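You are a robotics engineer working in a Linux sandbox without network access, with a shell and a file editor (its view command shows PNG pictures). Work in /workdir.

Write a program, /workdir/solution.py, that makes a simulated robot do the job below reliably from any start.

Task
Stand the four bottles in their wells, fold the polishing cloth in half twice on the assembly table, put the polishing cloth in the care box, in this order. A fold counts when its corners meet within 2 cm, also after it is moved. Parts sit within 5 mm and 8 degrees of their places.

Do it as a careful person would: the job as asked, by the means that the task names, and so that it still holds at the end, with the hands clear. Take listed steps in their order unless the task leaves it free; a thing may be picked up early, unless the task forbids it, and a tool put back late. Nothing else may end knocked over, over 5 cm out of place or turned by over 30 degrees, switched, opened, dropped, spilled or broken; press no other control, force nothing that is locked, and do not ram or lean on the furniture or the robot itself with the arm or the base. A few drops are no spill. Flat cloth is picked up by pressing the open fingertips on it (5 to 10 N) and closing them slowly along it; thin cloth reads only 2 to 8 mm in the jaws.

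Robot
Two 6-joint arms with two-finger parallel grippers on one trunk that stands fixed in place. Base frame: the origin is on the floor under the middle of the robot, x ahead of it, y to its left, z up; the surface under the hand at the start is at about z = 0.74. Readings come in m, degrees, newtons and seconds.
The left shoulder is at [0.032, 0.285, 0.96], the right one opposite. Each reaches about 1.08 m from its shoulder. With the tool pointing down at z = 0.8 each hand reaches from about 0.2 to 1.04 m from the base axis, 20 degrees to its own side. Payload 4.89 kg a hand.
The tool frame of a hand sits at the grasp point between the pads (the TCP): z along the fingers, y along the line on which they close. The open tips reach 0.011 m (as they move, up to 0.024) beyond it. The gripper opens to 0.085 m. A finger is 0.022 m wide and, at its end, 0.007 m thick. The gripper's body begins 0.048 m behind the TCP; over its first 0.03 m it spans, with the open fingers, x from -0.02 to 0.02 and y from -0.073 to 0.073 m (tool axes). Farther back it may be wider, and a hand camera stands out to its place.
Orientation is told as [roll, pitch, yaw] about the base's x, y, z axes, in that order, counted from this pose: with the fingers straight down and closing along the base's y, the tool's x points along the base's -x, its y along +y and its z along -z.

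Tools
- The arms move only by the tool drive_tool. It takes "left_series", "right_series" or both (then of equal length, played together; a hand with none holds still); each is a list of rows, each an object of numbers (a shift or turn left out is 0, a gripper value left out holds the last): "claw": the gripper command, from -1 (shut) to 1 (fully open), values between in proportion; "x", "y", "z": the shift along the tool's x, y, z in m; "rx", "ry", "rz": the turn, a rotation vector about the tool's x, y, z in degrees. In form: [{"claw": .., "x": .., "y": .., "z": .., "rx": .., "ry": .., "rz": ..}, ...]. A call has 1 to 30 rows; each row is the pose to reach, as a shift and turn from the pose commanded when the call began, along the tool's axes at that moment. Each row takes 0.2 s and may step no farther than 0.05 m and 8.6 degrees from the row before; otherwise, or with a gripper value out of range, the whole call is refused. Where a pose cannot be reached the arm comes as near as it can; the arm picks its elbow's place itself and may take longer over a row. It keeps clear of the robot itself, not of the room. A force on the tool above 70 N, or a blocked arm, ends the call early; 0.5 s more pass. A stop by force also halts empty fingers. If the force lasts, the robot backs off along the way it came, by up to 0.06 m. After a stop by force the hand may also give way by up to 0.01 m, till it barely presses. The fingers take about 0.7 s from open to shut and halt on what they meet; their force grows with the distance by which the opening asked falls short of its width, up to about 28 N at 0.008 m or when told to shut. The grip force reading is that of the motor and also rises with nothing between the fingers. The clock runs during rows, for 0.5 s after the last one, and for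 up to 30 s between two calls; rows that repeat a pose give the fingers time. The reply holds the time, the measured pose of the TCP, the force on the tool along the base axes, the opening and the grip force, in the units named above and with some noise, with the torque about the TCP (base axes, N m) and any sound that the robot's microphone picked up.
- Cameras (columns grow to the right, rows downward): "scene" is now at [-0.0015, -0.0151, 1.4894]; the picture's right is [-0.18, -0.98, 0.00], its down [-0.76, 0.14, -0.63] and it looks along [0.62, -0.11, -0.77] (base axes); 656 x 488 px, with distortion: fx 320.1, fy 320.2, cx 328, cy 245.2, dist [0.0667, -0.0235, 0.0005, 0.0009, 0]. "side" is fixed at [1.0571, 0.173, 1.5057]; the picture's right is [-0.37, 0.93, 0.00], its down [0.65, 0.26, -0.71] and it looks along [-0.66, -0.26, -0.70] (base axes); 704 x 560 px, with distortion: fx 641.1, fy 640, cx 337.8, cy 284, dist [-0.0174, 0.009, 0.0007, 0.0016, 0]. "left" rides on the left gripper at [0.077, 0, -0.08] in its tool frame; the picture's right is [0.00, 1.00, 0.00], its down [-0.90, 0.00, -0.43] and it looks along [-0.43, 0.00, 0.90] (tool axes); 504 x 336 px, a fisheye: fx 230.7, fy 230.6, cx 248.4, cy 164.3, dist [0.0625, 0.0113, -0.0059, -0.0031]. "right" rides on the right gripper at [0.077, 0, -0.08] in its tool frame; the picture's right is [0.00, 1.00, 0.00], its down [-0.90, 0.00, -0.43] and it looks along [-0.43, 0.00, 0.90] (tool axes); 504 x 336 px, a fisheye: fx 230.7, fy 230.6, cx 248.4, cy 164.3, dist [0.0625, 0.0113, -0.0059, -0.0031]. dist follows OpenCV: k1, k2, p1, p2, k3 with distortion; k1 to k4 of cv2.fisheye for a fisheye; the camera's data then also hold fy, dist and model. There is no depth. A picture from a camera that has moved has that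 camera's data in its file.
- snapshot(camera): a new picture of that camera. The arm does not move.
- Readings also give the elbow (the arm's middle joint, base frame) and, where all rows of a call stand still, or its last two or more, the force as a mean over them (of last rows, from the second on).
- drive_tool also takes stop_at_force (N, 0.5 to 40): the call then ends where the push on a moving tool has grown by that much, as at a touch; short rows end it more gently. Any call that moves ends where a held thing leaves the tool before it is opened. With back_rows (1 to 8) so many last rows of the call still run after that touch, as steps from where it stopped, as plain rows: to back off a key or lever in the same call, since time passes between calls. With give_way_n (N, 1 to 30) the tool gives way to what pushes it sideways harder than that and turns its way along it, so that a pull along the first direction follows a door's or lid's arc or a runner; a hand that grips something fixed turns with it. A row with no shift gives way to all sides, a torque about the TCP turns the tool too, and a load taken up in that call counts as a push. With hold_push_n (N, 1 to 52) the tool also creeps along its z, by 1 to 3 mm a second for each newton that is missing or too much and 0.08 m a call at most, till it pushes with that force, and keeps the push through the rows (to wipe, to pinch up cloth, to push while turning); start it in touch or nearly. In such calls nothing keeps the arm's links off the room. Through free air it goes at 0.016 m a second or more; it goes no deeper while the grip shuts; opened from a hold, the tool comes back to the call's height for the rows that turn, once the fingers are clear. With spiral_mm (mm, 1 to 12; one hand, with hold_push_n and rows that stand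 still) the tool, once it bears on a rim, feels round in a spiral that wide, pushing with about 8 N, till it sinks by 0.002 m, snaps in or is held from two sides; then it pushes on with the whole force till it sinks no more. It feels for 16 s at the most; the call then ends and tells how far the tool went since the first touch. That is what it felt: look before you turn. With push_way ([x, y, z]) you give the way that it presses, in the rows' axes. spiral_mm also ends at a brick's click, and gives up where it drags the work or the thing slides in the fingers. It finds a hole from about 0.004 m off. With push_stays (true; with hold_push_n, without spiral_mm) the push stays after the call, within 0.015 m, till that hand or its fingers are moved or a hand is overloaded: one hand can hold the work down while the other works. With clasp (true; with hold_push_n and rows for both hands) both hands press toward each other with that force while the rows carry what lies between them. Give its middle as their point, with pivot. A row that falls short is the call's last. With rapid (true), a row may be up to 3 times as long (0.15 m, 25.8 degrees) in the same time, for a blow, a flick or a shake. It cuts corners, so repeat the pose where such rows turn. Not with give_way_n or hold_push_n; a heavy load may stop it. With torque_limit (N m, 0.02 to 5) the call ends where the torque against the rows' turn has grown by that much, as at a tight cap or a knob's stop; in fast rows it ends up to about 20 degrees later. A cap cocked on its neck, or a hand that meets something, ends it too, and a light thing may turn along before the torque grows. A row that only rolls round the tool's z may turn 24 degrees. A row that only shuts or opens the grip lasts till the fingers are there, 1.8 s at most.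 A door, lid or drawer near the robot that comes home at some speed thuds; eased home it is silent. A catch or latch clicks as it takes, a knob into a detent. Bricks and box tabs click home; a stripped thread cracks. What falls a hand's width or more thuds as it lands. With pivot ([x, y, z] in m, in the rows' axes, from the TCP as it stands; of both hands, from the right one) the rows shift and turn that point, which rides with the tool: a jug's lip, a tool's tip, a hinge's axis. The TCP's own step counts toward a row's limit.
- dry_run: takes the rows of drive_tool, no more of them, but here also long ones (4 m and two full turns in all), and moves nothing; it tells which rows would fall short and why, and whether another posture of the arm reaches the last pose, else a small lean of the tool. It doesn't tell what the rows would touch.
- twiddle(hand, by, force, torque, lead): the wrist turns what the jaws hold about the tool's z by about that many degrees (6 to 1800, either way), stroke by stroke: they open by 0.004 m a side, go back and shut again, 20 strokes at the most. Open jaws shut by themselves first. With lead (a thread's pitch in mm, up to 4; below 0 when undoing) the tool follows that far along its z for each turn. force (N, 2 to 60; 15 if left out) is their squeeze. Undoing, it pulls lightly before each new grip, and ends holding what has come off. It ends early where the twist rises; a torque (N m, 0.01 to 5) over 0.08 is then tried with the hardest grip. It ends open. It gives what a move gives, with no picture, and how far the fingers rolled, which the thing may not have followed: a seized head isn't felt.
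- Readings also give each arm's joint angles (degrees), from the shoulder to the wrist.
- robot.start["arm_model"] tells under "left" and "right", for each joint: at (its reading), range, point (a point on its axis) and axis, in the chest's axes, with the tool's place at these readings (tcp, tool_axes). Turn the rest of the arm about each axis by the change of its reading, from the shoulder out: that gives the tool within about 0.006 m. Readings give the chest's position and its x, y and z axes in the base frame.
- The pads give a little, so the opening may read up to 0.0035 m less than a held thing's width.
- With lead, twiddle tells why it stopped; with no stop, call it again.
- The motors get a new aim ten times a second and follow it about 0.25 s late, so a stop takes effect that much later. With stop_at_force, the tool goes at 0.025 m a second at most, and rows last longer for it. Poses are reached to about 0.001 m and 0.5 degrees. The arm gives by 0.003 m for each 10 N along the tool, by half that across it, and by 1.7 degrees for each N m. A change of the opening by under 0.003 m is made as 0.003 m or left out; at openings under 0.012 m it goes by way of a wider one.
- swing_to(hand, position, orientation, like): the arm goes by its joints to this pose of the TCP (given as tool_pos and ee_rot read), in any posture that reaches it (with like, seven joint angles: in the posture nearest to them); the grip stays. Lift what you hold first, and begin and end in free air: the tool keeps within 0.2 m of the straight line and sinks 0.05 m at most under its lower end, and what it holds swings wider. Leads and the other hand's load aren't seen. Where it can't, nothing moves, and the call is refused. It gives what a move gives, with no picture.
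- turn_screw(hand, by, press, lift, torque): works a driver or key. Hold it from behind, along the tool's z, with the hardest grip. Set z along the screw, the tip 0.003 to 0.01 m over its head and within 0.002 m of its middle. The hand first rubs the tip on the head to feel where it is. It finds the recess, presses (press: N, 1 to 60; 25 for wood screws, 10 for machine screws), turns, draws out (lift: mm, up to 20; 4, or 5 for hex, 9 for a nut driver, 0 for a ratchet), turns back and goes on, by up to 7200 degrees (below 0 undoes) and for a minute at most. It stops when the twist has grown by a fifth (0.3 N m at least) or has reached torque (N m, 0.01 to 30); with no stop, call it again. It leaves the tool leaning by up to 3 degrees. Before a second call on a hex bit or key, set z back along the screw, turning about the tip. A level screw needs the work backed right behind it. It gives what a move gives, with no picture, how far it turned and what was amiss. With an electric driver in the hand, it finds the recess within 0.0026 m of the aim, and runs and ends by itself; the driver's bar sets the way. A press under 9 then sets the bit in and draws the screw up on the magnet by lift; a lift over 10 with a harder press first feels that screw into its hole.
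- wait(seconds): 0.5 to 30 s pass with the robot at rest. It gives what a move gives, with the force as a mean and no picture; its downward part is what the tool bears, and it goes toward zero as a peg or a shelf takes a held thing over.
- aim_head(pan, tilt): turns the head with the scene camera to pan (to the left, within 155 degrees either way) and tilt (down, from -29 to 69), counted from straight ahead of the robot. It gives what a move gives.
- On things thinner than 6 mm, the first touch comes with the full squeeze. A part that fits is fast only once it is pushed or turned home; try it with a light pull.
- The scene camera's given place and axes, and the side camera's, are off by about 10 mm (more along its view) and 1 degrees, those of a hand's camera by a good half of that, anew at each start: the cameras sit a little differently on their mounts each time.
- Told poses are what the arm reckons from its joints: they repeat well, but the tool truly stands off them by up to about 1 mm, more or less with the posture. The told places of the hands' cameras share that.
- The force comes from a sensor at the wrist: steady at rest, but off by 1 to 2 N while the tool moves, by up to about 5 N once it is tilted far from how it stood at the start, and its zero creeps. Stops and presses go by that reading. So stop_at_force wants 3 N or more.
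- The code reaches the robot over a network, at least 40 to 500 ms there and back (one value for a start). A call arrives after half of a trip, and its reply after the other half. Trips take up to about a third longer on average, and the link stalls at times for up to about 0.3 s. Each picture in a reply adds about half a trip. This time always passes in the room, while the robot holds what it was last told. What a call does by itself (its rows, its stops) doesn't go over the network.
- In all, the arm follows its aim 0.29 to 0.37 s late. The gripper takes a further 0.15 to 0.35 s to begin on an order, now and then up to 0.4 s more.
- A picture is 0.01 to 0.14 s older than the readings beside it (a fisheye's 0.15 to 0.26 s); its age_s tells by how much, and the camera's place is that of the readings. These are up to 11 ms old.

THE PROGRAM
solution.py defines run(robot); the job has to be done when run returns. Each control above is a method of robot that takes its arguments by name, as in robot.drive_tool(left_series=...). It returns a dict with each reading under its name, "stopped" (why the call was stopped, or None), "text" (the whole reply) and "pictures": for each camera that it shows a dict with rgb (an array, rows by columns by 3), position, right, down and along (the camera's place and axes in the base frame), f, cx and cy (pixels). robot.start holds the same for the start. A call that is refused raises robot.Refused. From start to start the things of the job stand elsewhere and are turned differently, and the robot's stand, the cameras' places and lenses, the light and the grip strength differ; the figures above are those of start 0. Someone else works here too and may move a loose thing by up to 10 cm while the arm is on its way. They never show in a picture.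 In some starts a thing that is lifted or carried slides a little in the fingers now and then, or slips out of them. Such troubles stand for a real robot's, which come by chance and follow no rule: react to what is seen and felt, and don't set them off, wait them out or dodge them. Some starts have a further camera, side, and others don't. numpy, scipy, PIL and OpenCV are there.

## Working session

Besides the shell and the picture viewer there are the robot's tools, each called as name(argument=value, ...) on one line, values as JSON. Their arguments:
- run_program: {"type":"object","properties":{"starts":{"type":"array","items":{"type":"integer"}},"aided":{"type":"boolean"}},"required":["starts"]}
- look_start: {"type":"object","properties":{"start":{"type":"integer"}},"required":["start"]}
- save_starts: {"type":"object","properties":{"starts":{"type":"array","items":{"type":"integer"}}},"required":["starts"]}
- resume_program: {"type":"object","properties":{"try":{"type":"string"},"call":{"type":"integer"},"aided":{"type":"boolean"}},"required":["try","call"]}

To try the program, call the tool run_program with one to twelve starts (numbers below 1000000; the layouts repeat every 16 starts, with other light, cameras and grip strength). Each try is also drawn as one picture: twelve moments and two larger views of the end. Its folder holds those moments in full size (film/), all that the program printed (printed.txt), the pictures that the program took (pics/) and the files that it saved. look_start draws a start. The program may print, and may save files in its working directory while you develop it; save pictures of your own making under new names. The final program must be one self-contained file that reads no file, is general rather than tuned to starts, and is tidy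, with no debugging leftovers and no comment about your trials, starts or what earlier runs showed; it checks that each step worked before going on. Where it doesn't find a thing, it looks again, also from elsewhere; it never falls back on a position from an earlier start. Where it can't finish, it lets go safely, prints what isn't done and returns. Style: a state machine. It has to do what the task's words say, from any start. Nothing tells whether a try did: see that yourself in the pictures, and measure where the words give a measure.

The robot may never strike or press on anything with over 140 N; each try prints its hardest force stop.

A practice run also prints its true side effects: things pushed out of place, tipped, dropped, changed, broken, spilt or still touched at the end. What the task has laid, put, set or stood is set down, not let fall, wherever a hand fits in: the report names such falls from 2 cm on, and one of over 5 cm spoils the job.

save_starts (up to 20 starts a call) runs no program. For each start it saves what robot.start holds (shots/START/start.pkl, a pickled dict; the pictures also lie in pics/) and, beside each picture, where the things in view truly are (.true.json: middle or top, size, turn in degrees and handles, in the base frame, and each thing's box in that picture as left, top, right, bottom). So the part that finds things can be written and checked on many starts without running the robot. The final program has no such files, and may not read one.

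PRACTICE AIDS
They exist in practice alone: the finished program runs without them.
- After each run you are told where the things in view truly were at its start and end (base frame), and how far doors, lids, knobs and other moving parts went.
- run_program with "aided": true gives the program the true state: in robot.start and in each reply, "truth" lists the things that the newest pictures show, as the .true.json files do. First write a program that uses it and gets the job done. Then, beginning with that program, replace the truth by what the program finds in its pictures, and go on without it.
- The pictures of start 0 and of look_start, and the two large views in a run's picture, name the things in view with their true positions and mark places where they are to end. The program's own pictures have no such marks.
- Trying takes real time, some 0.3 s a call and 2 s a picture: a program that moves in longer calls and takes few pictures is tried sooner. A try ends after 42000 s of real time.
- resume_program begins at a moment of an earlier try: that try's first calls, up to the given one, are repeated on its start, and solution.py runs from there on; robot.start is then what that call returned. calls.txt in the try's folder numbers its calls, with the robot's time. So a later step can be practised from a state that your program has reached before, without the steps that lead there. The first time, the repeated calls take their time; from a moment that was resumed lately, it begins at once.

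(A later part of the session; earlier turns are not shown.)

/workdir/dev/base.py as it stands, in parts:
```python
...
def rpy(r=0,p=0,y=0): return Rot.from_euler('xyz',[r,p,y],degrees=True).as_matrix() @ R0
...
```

View /workdir/view/m.png

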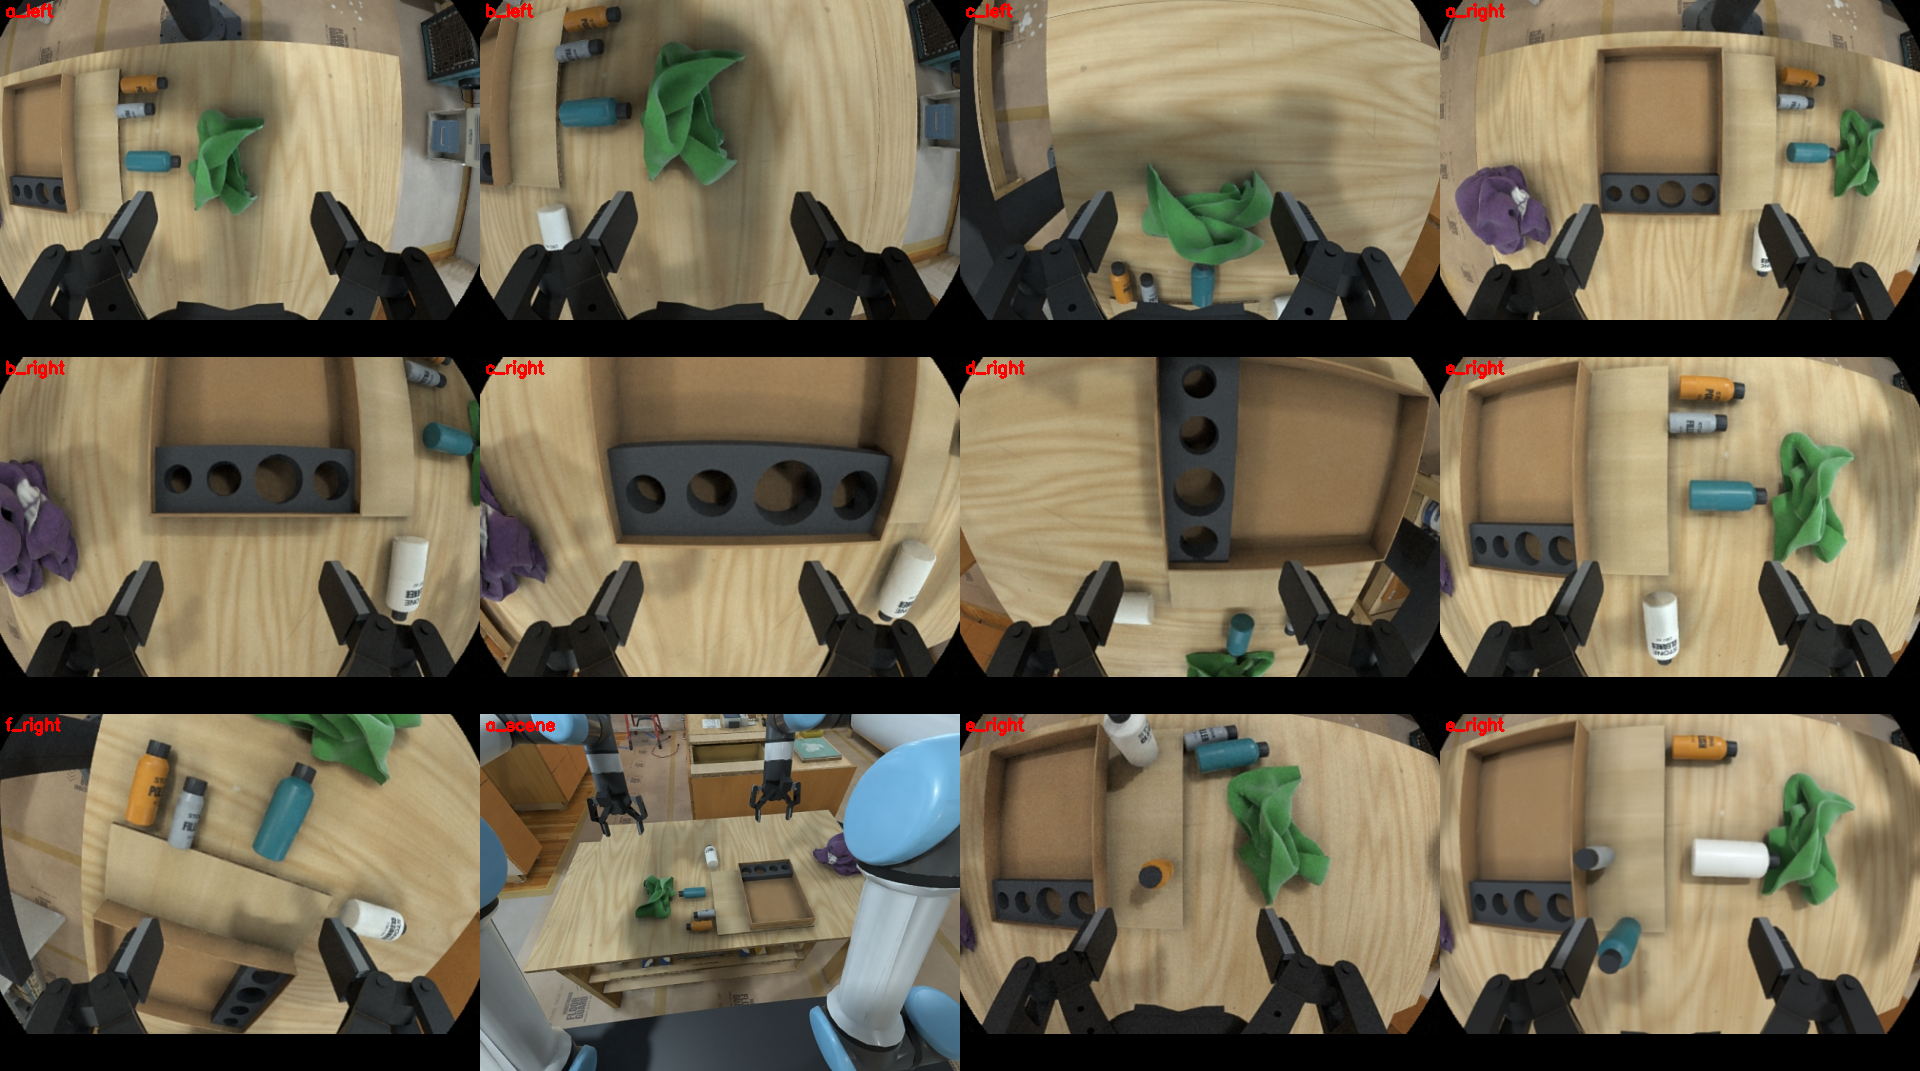

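```bash
cd /workdir; ls; ls dev runs shots | head -120; cat dev/base.py
```

```text
dev
pics
runs
shots
solution.py
start0
view
dev:
base.py
exp1.py
exp10.py
exp11.py
exp12.py
exp2.py
exp3.py
exp4.py
exp5.py
exp6.py
exp7.py
exp8.py
exp9.py
mont.py

runs:
002_start0
003_start0
003_start2
004_start0
005_start0
006_start0
007_start0
008_start0
009_start0
010_start0
011_start0
012_start0
013_start17
013_start19
013_start20
013_start21
013_start22
013_start23
013_start26
013_start27
013_start28
013_start29
013_start30
013_start31

shots:
0
1
10
11
12
13
14
15
2
3
4
5
6
7
8
9
import math, time, pickle
import numpy as np, cv2
from scipy.spatial.transform import Rotation as Rot
R0 = np.diag([-1.0, 1.0, -1.0])
def rpy(r=0,p=0,y=0): return Rot.from_euler('xyz',[r,p,y],degrees=True).as_matrix() @ R0
def to_rpy(R): return Rot.from_matrix(R @ R0).as_euler('xyz',degrees=True)
class Bot:
    def __init__(s, robot):
        s.r=robot; s.last=robot.start; s.n=0; s.cmd={h:s.pose(h) for h in('left','right')}
    def pose(s,h):
        return np.array(s.last[h+'_tool_pos']), rpy(*s.last[h+'_ee_rot'])
    def rep(s,tag=''):
        L=s.last
        print(tag,'t',L['time_s'],L['stopped'],*[(L[h+'_tool_pos'],L[h+'_ee_rot'],L[h+'_force'],L[h+'_gripper_width'],L[h+'_grasp_force']) for h in('left','right')],sep=' ')
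    def move(s, left=None, right=None, step=0.04, astep=8.0, hold=0, **kw):
        """each: list of (pos,R,claw) waypoints"""
        ways={h:w for h,w in (('left',left),('right',right)) if w is not None}
        ways={h:(w if isinstance(w,list) else [w]) for h,w in ways.items()}
        n=len(next(iter(ways.values())))
        cur={h:s.cmd[h] for h in ways}; path={h:[] for h in ways}
        base=dict(cur)
        for i in range(n):
            seg={}; k=1
            for h in ways:
                w=tuple(ways[h][i])+(None,None); p=cur[h][0] if w[0] is None else np.array(w[0],float); R=cur[h][1] if w[1] is None else w[1]
                rv=Rot.from_matrix(cur[h][1].T@R).as_rotvec()
                k=max(k,math.ceil(np.linalg.norm(p-cur[h][0])/step),math.ceil(np.degrees(np.linalg.norm(rv))/astep))
                seg[h]=(p,R,rv,w[2])
            for h in ways:
                p,R,rv,c=seg[h]
                for j in range(1,k+1):
                    path[h].append((cur[h][0]+(p-cur[h][0])*j/k, cur[h][1]@Rot.from_rotvec(rv*j/k).as_matrix(), c))
                cur[h]=(p,R)
        for h in ways: path[h]+= [path[h][-1]]*hold
        N=len(next(iter(path.values())))
        for a in range(0,N,30):
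            args={}
            for h in ways:
                p0,Rb=base[h]; rows=[]
                for p,R,c in path[h][a:a+30]:
                    d=Rb.T@(p-p0); rv=Rot.from_matrix(Rb.T@R).as_rotvec(degrees=True)
                    row=dict(zip(('x','y','z','rx','ry','rz'),map(float,[*d,*rv])))
                    if c is not None: row['claw']=float(c)
                    rows.append(row)
                base[h]=(p,R); args[h+'_series']=rows
            s.last=s.r.drive_tool(**args,**kw)
            for h in ways: s.cmd[h]=s.pose(h) if s.last['stopped'] else base[h]
            if s.last['stopped']: break
            for h in ways:
                if np.linalg.norm(s.pose(h)[0]-base[h][0])>0.012: raise RuntimeError('short '+h+str(base[h][0])+s.last['text'])
        return s.last
    def snap(s,cam,name=None):
        r=s.r.snapshot(camera=cam); p=r['pictures'][cam]
        if name: pickle.dump((p,r.get('truth'),{k:v for k,v in s.last.items() if k not in('pictures','arm_model')}),open(name+'.pkl','wb')); cv2.imwrite(name+'.png',p['rgb'][...,::-1])
        return p,r.get('truth')
def claw(w): return max(-1,min(1,w/0.085*2-1))
def cloth(b,tag=''):
    for t in b.last.get('truth',[]):
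        if t['name']=='polishing cloth':
            print(tag,'CLOTH',t['centre'],t['own_corners'],'open',t['lies_open'],'top',t['top_z']); return t
def pinch(b,h,xy,R,w=0.05,z0=0.80,force=7):
    b.move(**{h:([xy[0],xy[1],z0+0.05],R,claw(w))},hold=1)
    b.move(**{h:([xy[0],xy[1],0.775],R)})
    b.move(**{h:([xy[0],xy[1],0.745],R)},step=0.01,stop_at_force=4); b.rep('touch')
    rows=[{'claw':float(c)} for c in np.linspace(claw(w),-1,8)]+[{'claw':-1}]*2
    b.last=b.r.drive_tool(**{h+'_series':[{}]*3+rows},hold_push_n=force); b.rep('pinched')
T0=[time.time()]
def lap(b,tag):
    t=time.time(); L=b.last
    print('%s real %.0f t %.1f %s'%(tag,t-T0[0],L['time_s'],(L['stopped'] or '')[:70]),*['| %s f%s w%.4f'%(L[h+'_tool_pos'],L[h+'_force'],L[h+'_gripper_width']) for h in('left','right')]); T0[0]=t
def grip(b,hands,w,n=3,dz=0):
    w0={h:b.last[h+'_gripper_width'] for h in hands}
    for k in range(3):
        a={h+'_series':[{'claw':claw(w0[h]+(w-w0[h])*(i+1)/n),'z':dz*(i+1)/n if k==0 else 0} for i in range(n)] for h in hands}
        b.last=b.r.drive_tool(**a)
        for h in hands: b.cmd[h]=b.pose(h) if b.last['stopped'] else (b.cmd[h][0]+b.cmd[h][1]@[0,0,dz if k==0 else 0],b.cmd[h][1])
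        if not b.last['stopped']: break
        lap(b,'  grip stop'); n=1
def up(b,h,dz):
    p,R=b.cmd[h]; return (p+[0,0,dz],R)
def cc(b): return np.array(cloth(b)['own_corners'])

def unit(v): v=np.array(v,float); return v/np.linalg.norm(v)
def tool(close,cam,tilt=0):
    """vertical tool closing along close, camera on the cam side; tilt>0 lowers the finger on the +close side"""
    c=unit([close[0],close[1],0]); z=np.array([0,0,-1.]); x=np.cross(c,z)
    if x[:2]@np.array(cam[:2])<0: x=-x
    R=np.column_stack([x,np.cross(z,x),z])
    return Rot.from_rotvec(np.cross(c,z)*np.radians(tilt)).as_matrix()@R
def ext(w): return 0.024-0.057+math.sqrt(0.057**2-(w/2-0.006)**2)
```

```bash
cd /workdir; cat dev/exp11.py; echo ------; cat dev/exp10.py; echo -----; cat dev/exp3.py; echo ----; cat dev/exp4.py; echo ----; cat dev/exp12.py
```

```text
def edge(pt,d,cam,w,tilt,press=0.004,gap=0.005):
    t=np.radians(tilt); R=tool(d,cam,tilt)
    p=np.array(pt[:2])+np.array(d)*(gap-w/2*math.cos(t)+ext(w)*math.sin(t))
    z=0.74+ext(w)*math.cos(t)+(w/2+0.007)*math.sin(t)-press
    return p,z,R
def run(robot):
    b=Bot(robot); b.last=robot.wait(seconds=0.5); b.cmd={h:b.pose(h) for h in('left','right')}
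    c=cc(b); lap(b,'begin')
    pL,z,RL=edge(c[2][:2]+[0,-0.055],[1,0],[0,1],0.036,6); pR,z,RR=edge(c[3][:2]+[0,0.04],[1,0],[0,-1],0.036,6)
    b.move(left=[([*pL,0.86],RL,claw(0.036)),([*pL,0.775],RL),([*pL,z],RL)],right=[([*pR,0.86],RR,claw(0.036)),([*pR,0.775],RR),([*pR,z],RR)]); lap(b,'down')
    b.snap('left','0_left'); b.snap('right','0_right')
    grip(b,['left','right'],0,n=1,dz=-0.001); lap(b,'shut'); c1=cc(b)
    oL=c[2][1]-pL[1]; oR=c[3][1]-pR[1]
    tL=c1[1][:2]+[0.028,-oL-0.008]; tR=c1[0][:2]+[0.028,-oR-0.008]
    def arc(p,t,H,ze,R): return [([*(p+(t-p)*s),z],R) for s,z in((0.06,0.80),(0.25,0.76+H*0.85),(0.5,0.76+H),(0.75,0.76+H*0.8),(0.93,0.80),(1,ze))]
    b.move(left=arc(pL,tL,0.11,0.780,rpy(0,0,-90)),right=arc(pR,tR,0.11,0.780,rpy(0,0,90))); lap(b,'fold'); cc(b)
    b.snap('left','a_left'); b.snap('right','a_right')
    grip(b,['left','right'],0.06,n=1); lap(b,'open'); cc(b)
    b.move(left=up(b,'left',0.1),right=up(b,'right',0.1)); lap(b,'up'); c=cc(b)
    b.snap('left','b_left'); b.snap('right','b_right')
    A=(c[1]+c[2])[:2]/2; B=(c[0]+c[3])[:2]/2; d=unit(A-B); n=np.array([d[1],-d[0]])
    p,z,R=edge(c[1][:2]+0.075*n,d,[-1,0],0.048,8)
    b.move(left=[([*p,0.86],R,claw(0.048)),([*p,0.78],R),([*p,z],R)],right=[([0.5,-0.25,1.0],rpy(0,0,45))]*3); lap(b,'down')
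    b.snap('left','c_left')
    grip(b,['left'],0,n=1,dz=-0.0015); lap(b,'shut'); c=cc(b)
    b.snap('left','d_left')
    B=c[0][:2]; t=B+0.028*d+0.075*n
    w=arc(p,t,0.11,0.788,tool(d,[-1,0],0))
    b.move(left=w); lap(b,'fold'); cc(b); b.snap('left','f_left')
    grip(b,['left'],0.07,n=1); lap(b,'open'); cc(b)
    b.move(left=up(b,'left',0.1)); lap(b,'up'); c=cc(b)
    b.snap('left','g_left'); b.snap('side','g_side')
------
def run(robot):
    b=Bot(robot)
    lap(b,'begin')
    w=0.048; t=np.radians(13)
    d=np.array([-1,0.]); R=tool(d,[0,-1],13); p=np.array([0.466-0.005+w/2*math.cos(t)-ext(w)*math.sin(t),-0.024+0.05])
    z=0.74+ext(w)*math.cos(t)+(w/2+0.007)*math.sin(t)-0.004
    b.move(left=([0.5,0.35,0.98],rpy(0,0,0)),right=([0.5,-0.2,1.0],R,claw(w)))
    b.move(right=[([*p,0.95],R),([*p,0.79],R),([*p,z],R)]); lap(b,'down'); cc(b)
    b.snap('right','a_right')
    grip(b,['right'],0,n=1,dz=0); lap(b,'shut'); cc(b)
    b.snap('right','b_right')
    R=tool(d,[0,-1],0)
    b.move(right=[([p[0]+0.02,p[1],0.83],R),([p[0]+0.07,p[1],0.90],R),([p[0]+0.07,p[1],1.06],R)]); lap(b,'lift'); c=cc(b)
    b.snap('right','c_right'); b.snap('side','c_side')
    if c[0][2]<0.95: return
    y=-0.335-0.03
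    b.move(right=[([0.59,y,1.06],),([0.59,y,0.92],)]); lap(b,'over'); cc(b); b.snap('side','d_side')
    b.move(right=[([0.575,y,0.88],),([0.53,y,0.835],),([0.49,y,0.81],),([0.485,y,0.796],)],step=0.025); lap(b,'lay'); cc(b); b.snap('right','e_right')
    grip(b,['right'],0.07,n=1); lap(b,'open'); cc(b)
    b.move(right=up(b,'right',0.1)); lap(b,'up'); c=cc(b)
    b.snap('right','f_right'); b.snap('side','f_side')
-----
def run(robot):
    b=Bot(robot)
    c=cc(b)
    dR=np.array([0.87,-0.5,0]); dL=np.array([-0.1,1.0,0]); dL/=np.linalg.norm(dL)
    pR=c[3]-0.018*dR; pL=c[2]-0.018*dL
    RR=rpy(0,0,150); RL=rpy(0,0,-85)
    b.move(left=[([*pL[:2],0.95],RL,claw(0.05)),([*pL[:2],0.79],RL)],right=[([*pR[:2],0.95],RR,claw(0.05)),([*pR[:2],0.79],RR)]); lap(b,'above')
    b.snap('left','a_left'); b.snap('right','a_right')
    b.move(left=([*pL[:2],0.7615],RL),right=([*pR[:2],0.7615],RR),step=0.015); lap(b,'down')
    grip(b,['left','right'],0,n=2,dz=-0.002); lap(b,'shut'); cc(b)
    b.move(left=[([*pL[:2],0.86],RL),([0.72,0.335,1.10],rpy(0,0,-90))],right=[([*pR[:2],0.86],RR),([0.72,0.105,1.10],rpy(0,0,90))]); lap(b,'lift'); cc(b)
    b.snap('scene','b_scene');b.snap('side','b_side')
    b.move(left=([0.72,0.375,1.10],),stop_at_force=3); lap(b,'stretch'); cc(b)
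    b.snap('scene','c_scene');b.snap('side','c_side')
    yl=b.pose('left')[0][1]-0.008; yr=0.105
    b.move(left=[([0.76,yl,1.03],),([0.60,yl,0.88],),([0.47,yl,0.785],),([0.44,yl,0.772],)],right=[([0.76,yr,1.03],),([0.60,yr,0.88],),([0.47,yr,0.785],),([0.44,yr,0.772],)]); lap(b,'lay'); cc(b)
    b.snap('scene','d_scene');b.snap('side','d_side')
    grip(b,['left','right'],0.05,n=1); lap(b,'open')
    b.move(left=[up(b,'left',0.06),([0.6,0.22,0.97],rpy(0,20,0))],right=[up(b,'right',0.06),([0.5,-0.1,1.0],rpy(0,0,60))]); lap(b,'away'); cc(b)
    b.snap('left','e_left');b.snap('side','e_side')
----
def run(robot):
    b=Bot(robot)
    yl,yr=0.26,0.005
    b.move(left=[up(b,'left',0.1),([0.47,yl-0.02,1.09],rpy(0,0,-90))],right=[up(b,'right',0.1),([0.47,yr,1.09],rpy(0,0,90))]); lap(b,'lift'); cc(b)
    b.move(left=[([0.42,yl,1.055],),([0.44,yl,0.99],),([0.55,yl,0.88],),([0.68,yl,0.79],),([0.73,yl,0.772],)],right=[([0.42,yr,1.055],),([0.44,yr,0.99],),([0.55,yr,0.88],),([0.68,yr,0.79],),([0.73,yr,0.772],)]); lap(b,'lay'); cc(b)
    b.snap('scene','d_scene');b.snap('side','d_side')
    b.move(left=[([0.73,yl,0.773],None,claw(0.04)),up(b,'left',0.003),up(b,'left',0.004),up(b,'left',0.005),up(b,'left',0.08),([0.62,0.13,1.0],rpy(0,20,0))],right=[([0.73,yr,0.773],None,claw(0.04)),up(b,'right',0.003),up(b,'right',0.004),up(b,'right',0.005),up(b,'right',0.08),([0.6,-0.25,1.0],rpy(0,0,60))]); lap(b,'away'); cc(b)
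    b.snap('left','e_left');b.snap('side','e_side')
----
def run(robot):
    b=Bot(robot)
    T={t['name']+('_top' if 'top' in t else ''):t for t in robot.start['truth']}
    box=np.array(T['care box']['centre']); cl=np.array(T['polishing cloth']['centre'])
    blk=box[:2]+[0.116,0]
    b.move(left=([0.60,0.20,1.08],rpy(0,20,0),1),right=([0.62,-0.25,1.08],rpy(0,20,0),1),hold=2,step=0.05)
    b.snap('left','a_left'); b.snap('right','a_right'); b.snap('scene','a_scene')
    b.move(left=([cl[0]+0.07,cl[1]+0.04,0.96],rpy(0,20,0)),right=([blk[0]+0.06,blk[1]-0.02,0.92],rpy(0,20,0)),hold=2,step=0.05)
    b.snap('left','b_left'); b.snap('right','b_right')
    b.move(left=([cl[0]-0.02,cl[1]+0.12,0.96],rpy(0,10,-90)),right=([blk[0]+0.02,blk[1]-0.03,0.86],rpy(0,0,0)),hold=2,step=0.05)
    b.snap('left','c_left'); b.snap('right','c_right')
    b.move(left=[([0.45,0.45,1.05],rpy(0,0,-45)),([0.4,0.5,1.05],rpy(0,0,0))],right=[([blk[0],blk[1]-0.02,0.93],rpy(0,0,45)),([blk[0],blk[1]+0.02,0.92],rpy(0,0,90))],hold=2,step=0.05)
    b.snap('right','d_right')
    b.move(right=[([blk[0],blk[1]+0.1,0.98],rpy(0,0,45)),([box[0]+0.08,box[1]+0.25,0.97],rpy(0,20,0))],hold=2,step=0.05)
    b.snap('right','e_right')
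    b.move(right=([box[0]+0.0,box[1]+0.27,0.93],rpy(0,0,-70)),hold=2,step=0.05)
    b.snap('right','f_right')
```

View /workdir/start0/pics/000_scene.png

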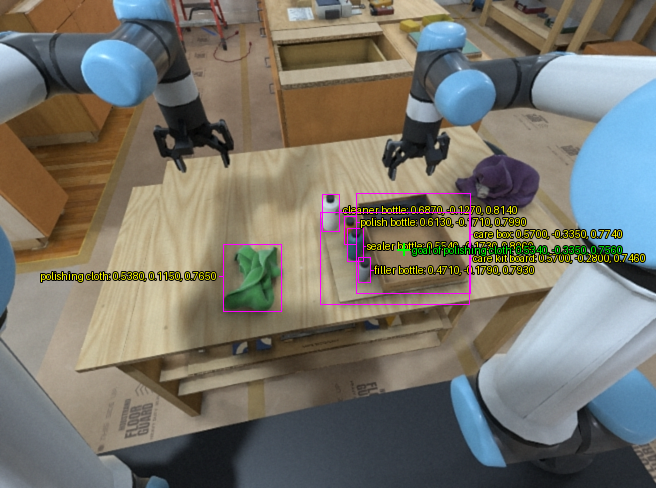

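```bash
cd /workdir; cat dev/mont.py; python3 - <<'E'
import pickle,json
p,t,l=pickle.load(open('runs/013_start20/b_right.pkl','rb'))
for x in t: print(json.dumps(x))
print({k:v for k,v in p.items() if k!='rgb'})
s=pickle.load(open('shots/0/start.pkl','rb'))
print(s.keys())
print(json.dumps(s['arm_model']))
E
```

```text
import sys, cv2, numpy as np, os
def mont(files,out,cols=2,w=800):
    ims=[]
    for f in files:
        im=cv2.imread(f) if isinstance(f,str) else f
        im=cv2.resize(im,(w,int(im.shape[0]*w/im.shape[1])),interpolation=cv2.INTER_CUBIC if w>im.shape[1] else cv2.INTER_AREA)
        if isinstance(f,str): cv2.putText(im,os.path.basename(f)[:-4],(5,16),0,0.55,(0,0,255),2)
        ims.append(im)
    H=max(i.shape[0] for i in ims)
    ims=[cv2.copyMakeBorder(i,0,H-i.shape[0],0,0,cv2.BORDER_CONSTANT) for i in ims]
    while len(ims)%cols: ims.append(np.zeros_like(ims[0]))
    cv2.imwrite(out,np.vstack([np.hstack(ims[i:i+cols]) for i in range(0,len(ims),cols)]))
if __name__=='__main__':
    mont(sys.argv[3:],'/workdir/view/m.png',int(sys.argv[1]),int(sys.argv[2]))
{"name": "sealer bottle", "centre": [0.609, 0.035, 0.761], "size": [0.042, 0.042, 0.109], "yaw": 179.0, "tilt": 90, "foot_top_z": [0.731, 0.79]}
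{"name": "cleaner bottle", "centre": [0.823, -0.061, 0.765], "size": [0.051, 0.051, 0.124], "yaw": -88.0, "tilt": 90, "foot_top_z": [0.735, 0.796]}
{"name": "polish bottle", "centre": [0.451, 0.014, 0.757], "size": [0.035, 0.035, 0.094], "yaw": -3.0, "tilt": 90, "foot_top_z": [0.738, 0.777]}
{"name": "filler bottle", "centre": [0.504, -0.008, 0.754], "size": [0.029, 0.029, 0.082], "yaw": 0.0, "tilt": 90, "foot_top_z": [0.735, 0.774]}
{"name": "polishing cloth", "centre": [0.617, 0.173, 0.765], "corners": [[0.529, 0.255, 0.744], [0.513, 0.137, 0.743], [0.712, 0.115, 0.751], [0.704, 0.219, 0.743]], "top_z": 0.823, "own_corners": [[0.682, 0.243, 0.744], [0.631, 0.151, 0.742], [0.529, 0.255, 0.744], [0.712, 0.115, 0.751]], "lies_open": 0.21}
{"name": "assembly table", "top": [0.76, -0.09, 0.74], "size": [1.34, 0.78], "yaw": -90.0}
{"name": "care box", "top": [0.534, -0.285, 0.756], "size": [0.224, 0.232], "yaw": -90.0}
{"name": "care box", "centre": [0.57, -0.285, 0.774], "size": [0.23, 0.31, 0.045], "yaw": -90.0, "tilt": 0, "foot_top_z": [0.752, 0.797]}
{"name": "care kit board", "centre": [0.57, -0.23, 0.746], "size": [0.36, 0.32, 0.012], "yaw": -90.0, "tilt": 0, "foot_top_z": [0.74, 0.752]}
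{"name": "purple t-shirt", "centre": [0.737, -0.658, 0.784], "corners": [[0.838, -0.574, 0.742], [0.662, -0.595, 0.801], [0.666, -0.748, 0.743], [0.885, -0.723, 0.747]], "top_z": 0.884, "own_corners": [[0.745, -0.752, 0.743], [0.719, -0.648, 0.742], [0.866, -0.739, 0.752], [0.678, -0.727, 0.741]], "lies_open": 0.12, "neck": [0.769, -0.548, 0.745]}
{'position': array([ 0.7012, -0.305 ,  1.0208]), 'right': array([-1.3e-03,  1.0e+00, -7.0e-04]), 'down': array([0.9955, 0.0013, 0.0947]), 'along': array([ 9.470e-02, -5.000e-04, -9.955e-01]), 'f': 230.7, 'cx': 248.4, 'cy': 164.3, 'fy': 230.6, 'dist': array([ 0.0625,  0.0113, -0.0059, -0.0031]), 'model': 'fisheye', 'age_s': 0.225}
dict_keys(['stopped', 'text', 'time_s', 'left_tool_pos', 'left_ee_rot', 'left_force', 'left_moment', 'left_gripper_width', 'left_grasp_force', 'left_joint angles', 'left_elbow', 'right_tool_pos', 'right_ee_rot', 'right_force', 'right_moment', 'right_gripper_width', 'right_grasp_force', 'right_joint angles', 'right_elbow', 'chest position', 'chest axes', 'head pan, tilt', 'pictures', 'arm_model'])
{"left": {"at": [11.61, 16.98, 0.0, 81.12, 98.12, 90.0, 11.57], "range": [[-170.0, 170.0], [-95.0, 112.0], [0.0, 0.0], [2.0, 164.0], [-66.0, 273.0], [-170.0, 170.0], [-175.0, 175.0]], "point": [[0.06, 0.42, 0.0], [0.0322, 0.2848, 0.0], [0.0322, 0.2848, 0.0], [0.1802, 0.3882, 0.4065], [0.5603, 0.31, 0.3512], [0.5347, 0.1856, 0.3512], [0.6327, 0.1655, 0.2513]], "axis": [[0.0, 0.0, -1.0], [0.2013, 0.9795, 0.0], [0.0, 0.0, 0.0], [0.2013, 0.9795, 0.0], [-0.2013, -0.9795, 0.0], [0.9795, -0.2013, 0.0003], [-0.0003, 0.0001, 1.0]], "slides": [false, false, false, false, false, false, false], "tcp": [0.6328, 0.1655, 0.1092], "tool_axes": [[-1.0, 0.0008, -0.0003], [0.0008, 1.0, -0.0001], [0.0003, -0.0001, -1.0]]}, "right":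 {"at": [-2.46, 6.46, 0.0, 102.83, 109.26, 90.02, -2.42], "range": [[-170.0, 170.0], [-95.0, 112.0], [0.0, 0.0], [2.0, 164.0], [-66.0, 273.0], [-170.0, 170.0], [-175.0, 175.0]], "point": [[0.06, -0.42, 0.0], [0.0659, -0.2821, 0.0], [0.0659, -0.2821, 0.0], [0.1081, -0.4151, 0.4223], [0.4777, -0.4309, 0.2928], [0.4832, -0.304, 0.2928], [0.583, -0.3084, 0.1927]], "axis": [[0.0, 0.0, 1.0], [0.0429, 0.9991, 0.0], [0.0, 0.0, 0.0], [0.0429, 0.9991, 0.0], [-0.0429, -0.9991, 0.0], [-0.9991, 0.0429, 0.0006], [-0.0006, -0.0004, -1.0]], "slides": [false, false, false, false, false, false, false], "tcp": [0.5829, -0.3084, 0.0507], "tool_axes": [[-1.0, 0.0006, 0.0006], [0.0006, 1.0, -0.0004], [-0.0006, -0.0004, -1.0]]}}
```

```bash
cd /workdir; python3 dev/mont.py 2 800 runs/013_start17/{a_right,b_right,c_right,d_right,e_right,f_right}.png
```

```text
(no output)
```

View /workdir/view/m.png

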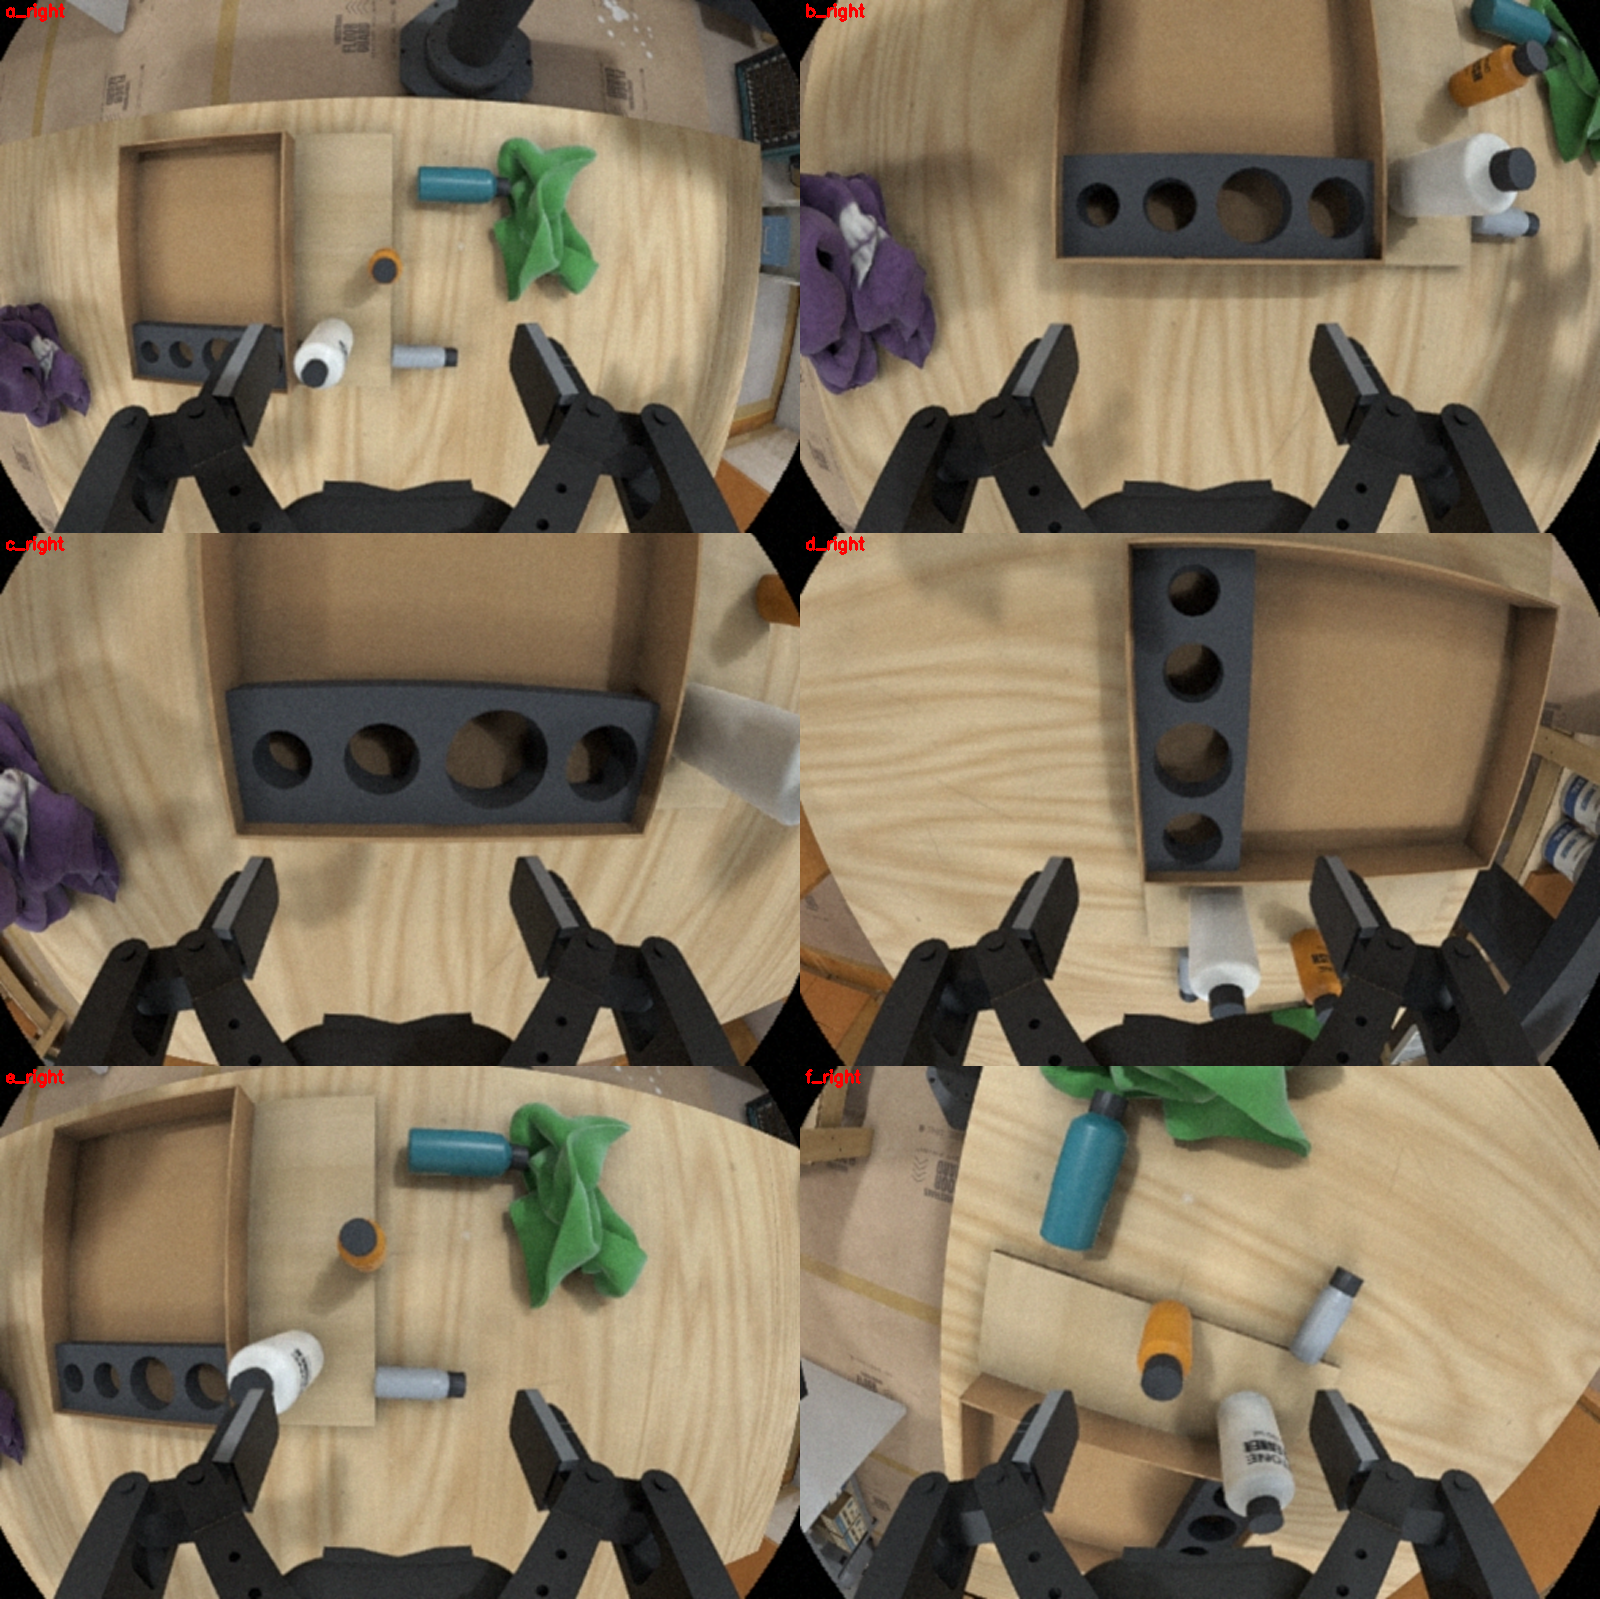

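```bash
cd /workdir; python3 - <<'E'
import pickle,glob,numpy as np,sys
sys.path.insert(0,'dev')
from base import *
np.set_printoptions(precision=4,suppress=True,linewidth=200)
for s in range(16):
    S=pickle.load(open(f'shots/{s}/start.pkl','rb'))
    o=[]
    for h in('left','right'):
        p=S['pictures'][h]; R=rpy(*S[h+'_ee_rot']); 
        o+= [R.T@(p['position']-S[h+'_tool_pos']),R.T@p['along'],p['rgb'].shape[:2],p['f'],p['cx'],p['cy'],p['model']]
    print(s,*o[:7],'|',o[10],S['chest position'],S['left_tool_pos'],S['right_tool_pos'],S['head pan, tilt'],S['pictures']['scene']['f'])
E
```

```text
0 [ 0.0765  0.0005 -0.0809] [-0.4322  0.0009  0.9017] (336, 504) 230.7 248.4 164.3 fisheye | 230.7 [-0.0, 0.0001, 0.9598] [0.6328, 0.1657, 1.0692] [0.5829, -0.3084, 1.0107] [-10.2, 50.7] 320.1
1 [ 0.0774  0.     -0.0808] [-0.4308  0.0016  0.9025] (336, 504) 230.7 248.4 164.3 fisheye | 230.7 [-0.0002, 0.0001, 0.9599] [0.5602, 0.0254, 1.017] [0.5599, -0.4572, 1.0663] [-9.5, 51.3] 249.0
2 [ 0.0767  0.0006 -0.0805] [-0.4308 -0.0001  0.9025] (336, 504) 230.7 248.4 164.3 fisheye | 230.7 [-0.0002, 0.0003, 0.9599] [0.6073, 0.2597, 1.0021] [0.6897, -0.3364, 1.0406] [-5.9, 48.0] 250.0
3 [ 0.0771 -0.0002 -0.0806] [-0.4308  0.0009  0.9024] (336, 504) 230.7 248.4 164.3 fisheye | 230.7 [0.0, -0.0001, 0.9599] [0.4716, 0.0477, 1.1] [0.562, -0.3531, 1.0548] [2.4, 46.9] 259.6
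4 [ 0.0769  0.0006 -0.0806] [-0.4311  0.0004  0.9023] (336, 504) 230.7 248.4 164.3 fisheye | 230.7 [0.0002, -0.0001, 0.96] [0.6255, 0.216, 1.0001] [0.6415, -0.2414, 1.0495] [-6.1, 49.6] 258.2
5 [ 0.0765 -0.0005 -0.0805] [-0.4316  0.0005  0.902 ] (336, 504) 230.7 248.4 164.3 fisheye | 230.7 [-0.0, 0.0, 0.9598] [0.4731, -0.033, 1.1058] [0.4342, -0.5229, 1.0092] [-12.6, 57.8] 254.6
6 [ 0.0773  0.0006 -0.0806] [-0.43    0.      0.9028] (336, 504) 230.7 248.4 164.3 fisheye | 230.7 [0.0001, 0.0, 0.9599] [0.558, 0.054, 1.0295] [0.4291, -0.4174, 1.0642] [-5.0, 52.7] 320.6
7 [ 0.0769 -0.0006 -0.0804] [-0.4309  0.0015  0.9024] (336, 504) 230.7 248.4 164.3 fisheye | 230.7 [0.0001, -0.0001, 0.9599] [0.56, 0.0214, 1.0216] [0.4883, -0.4218, 1.0764] [-17.1, 55.1] 272.3
8 [ 0.0772  0.0005 -0.0805] [-0.4304 -0.0005  0.9027] (336, 504) 230.7 248.4 164.3 fisheye | 230.7 [-0.0, -0.0, 0.96] [0.4736, 0.0205, 1.1054] [0.5552, -0.4535, 1.0053] [-6.7, 52.9] 292.4
9 [ 0.076   0.0004 -0.0806] [-0.4294 -0.0015  0.9031] (336, 504) 230.7 248.4 164.3 fisheye | 230.7 [-0.0, 0.0003, 0.9599] [0.6058, 0.0901, 1.0669] [0.551, -0.4823, 1.0875] [-14.4, 56.0] 300.6
10 [ 0.0769  0.0009 -0.0809] [-0.4297  0.0004  0.9029] (336, 504) 230.7 248.4 164.3 fisheye | 230.7 [-0.0, 0.0003, 0.96] [0.4741, 0.0015, 1.1053] [0.4869, -0.4597, 1.033] [-5.0, 51.6] 258.6
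11 [ 0.0764 -0.0007 -0.0808] [-0.4306  0.0005  0.9025] (336, 504) 230.7 248.4 164.3 fisheye | 230.7 [0.0001, -0.0001, 0.9601] [0.6334, 0.1529, 1.0453] [0.5348, -0.3223, 1.0904] [-6.1, 53.8] 247.2
12 [ 0.0766  0.0005 -0.0806] [-0.43   -0.      0.9029] (336, 504) 230.7 248.4 164.3 fisheye | 230.7 [0.0, 0.0001, 0.9599] [0.5588, -0.0485, 1.0661] [0.4848, -0.4671, 1.0141] [-18.7, 57.4] 257.4
13 [ 0.0768 -0.0004 -0.0806] [-0.4306 -0.0014  0.9025] (336, 504) 230.7 248.4 164.3 fisheye | 230.7 [0.0002, 0.0, 0.96] [0.5554, -0.0779, 1.0689] [0.4305, -0.5145, 1.1041] [-11.0, 57.4] 266.9
14 [ 0.0763  0.0003 -0.0805] [-0.4287 -0.0014  0.9035] (336, 504) 230.7 248.4 164.3 fisheye | 230.7 [-0.0001, 0.0001, 0.9601] [0.5389, 0.1529, 1.062] [0.5828, -0.3598, 0.9954] [-7.8, 56.3] 284.8
15 [ 0.0768 -0.0005 -0.0808] [-0.4312 -0.001   0.9023] (336, 504) 230.7 248.4 164.3 fisheye | 230.7 [0.0001, 0.0, 0.9599] [0.5943, 0.1022, 1.0799] [0.5177, -0.3193, 1.08] [-13.4, 53.7] 324.2
```

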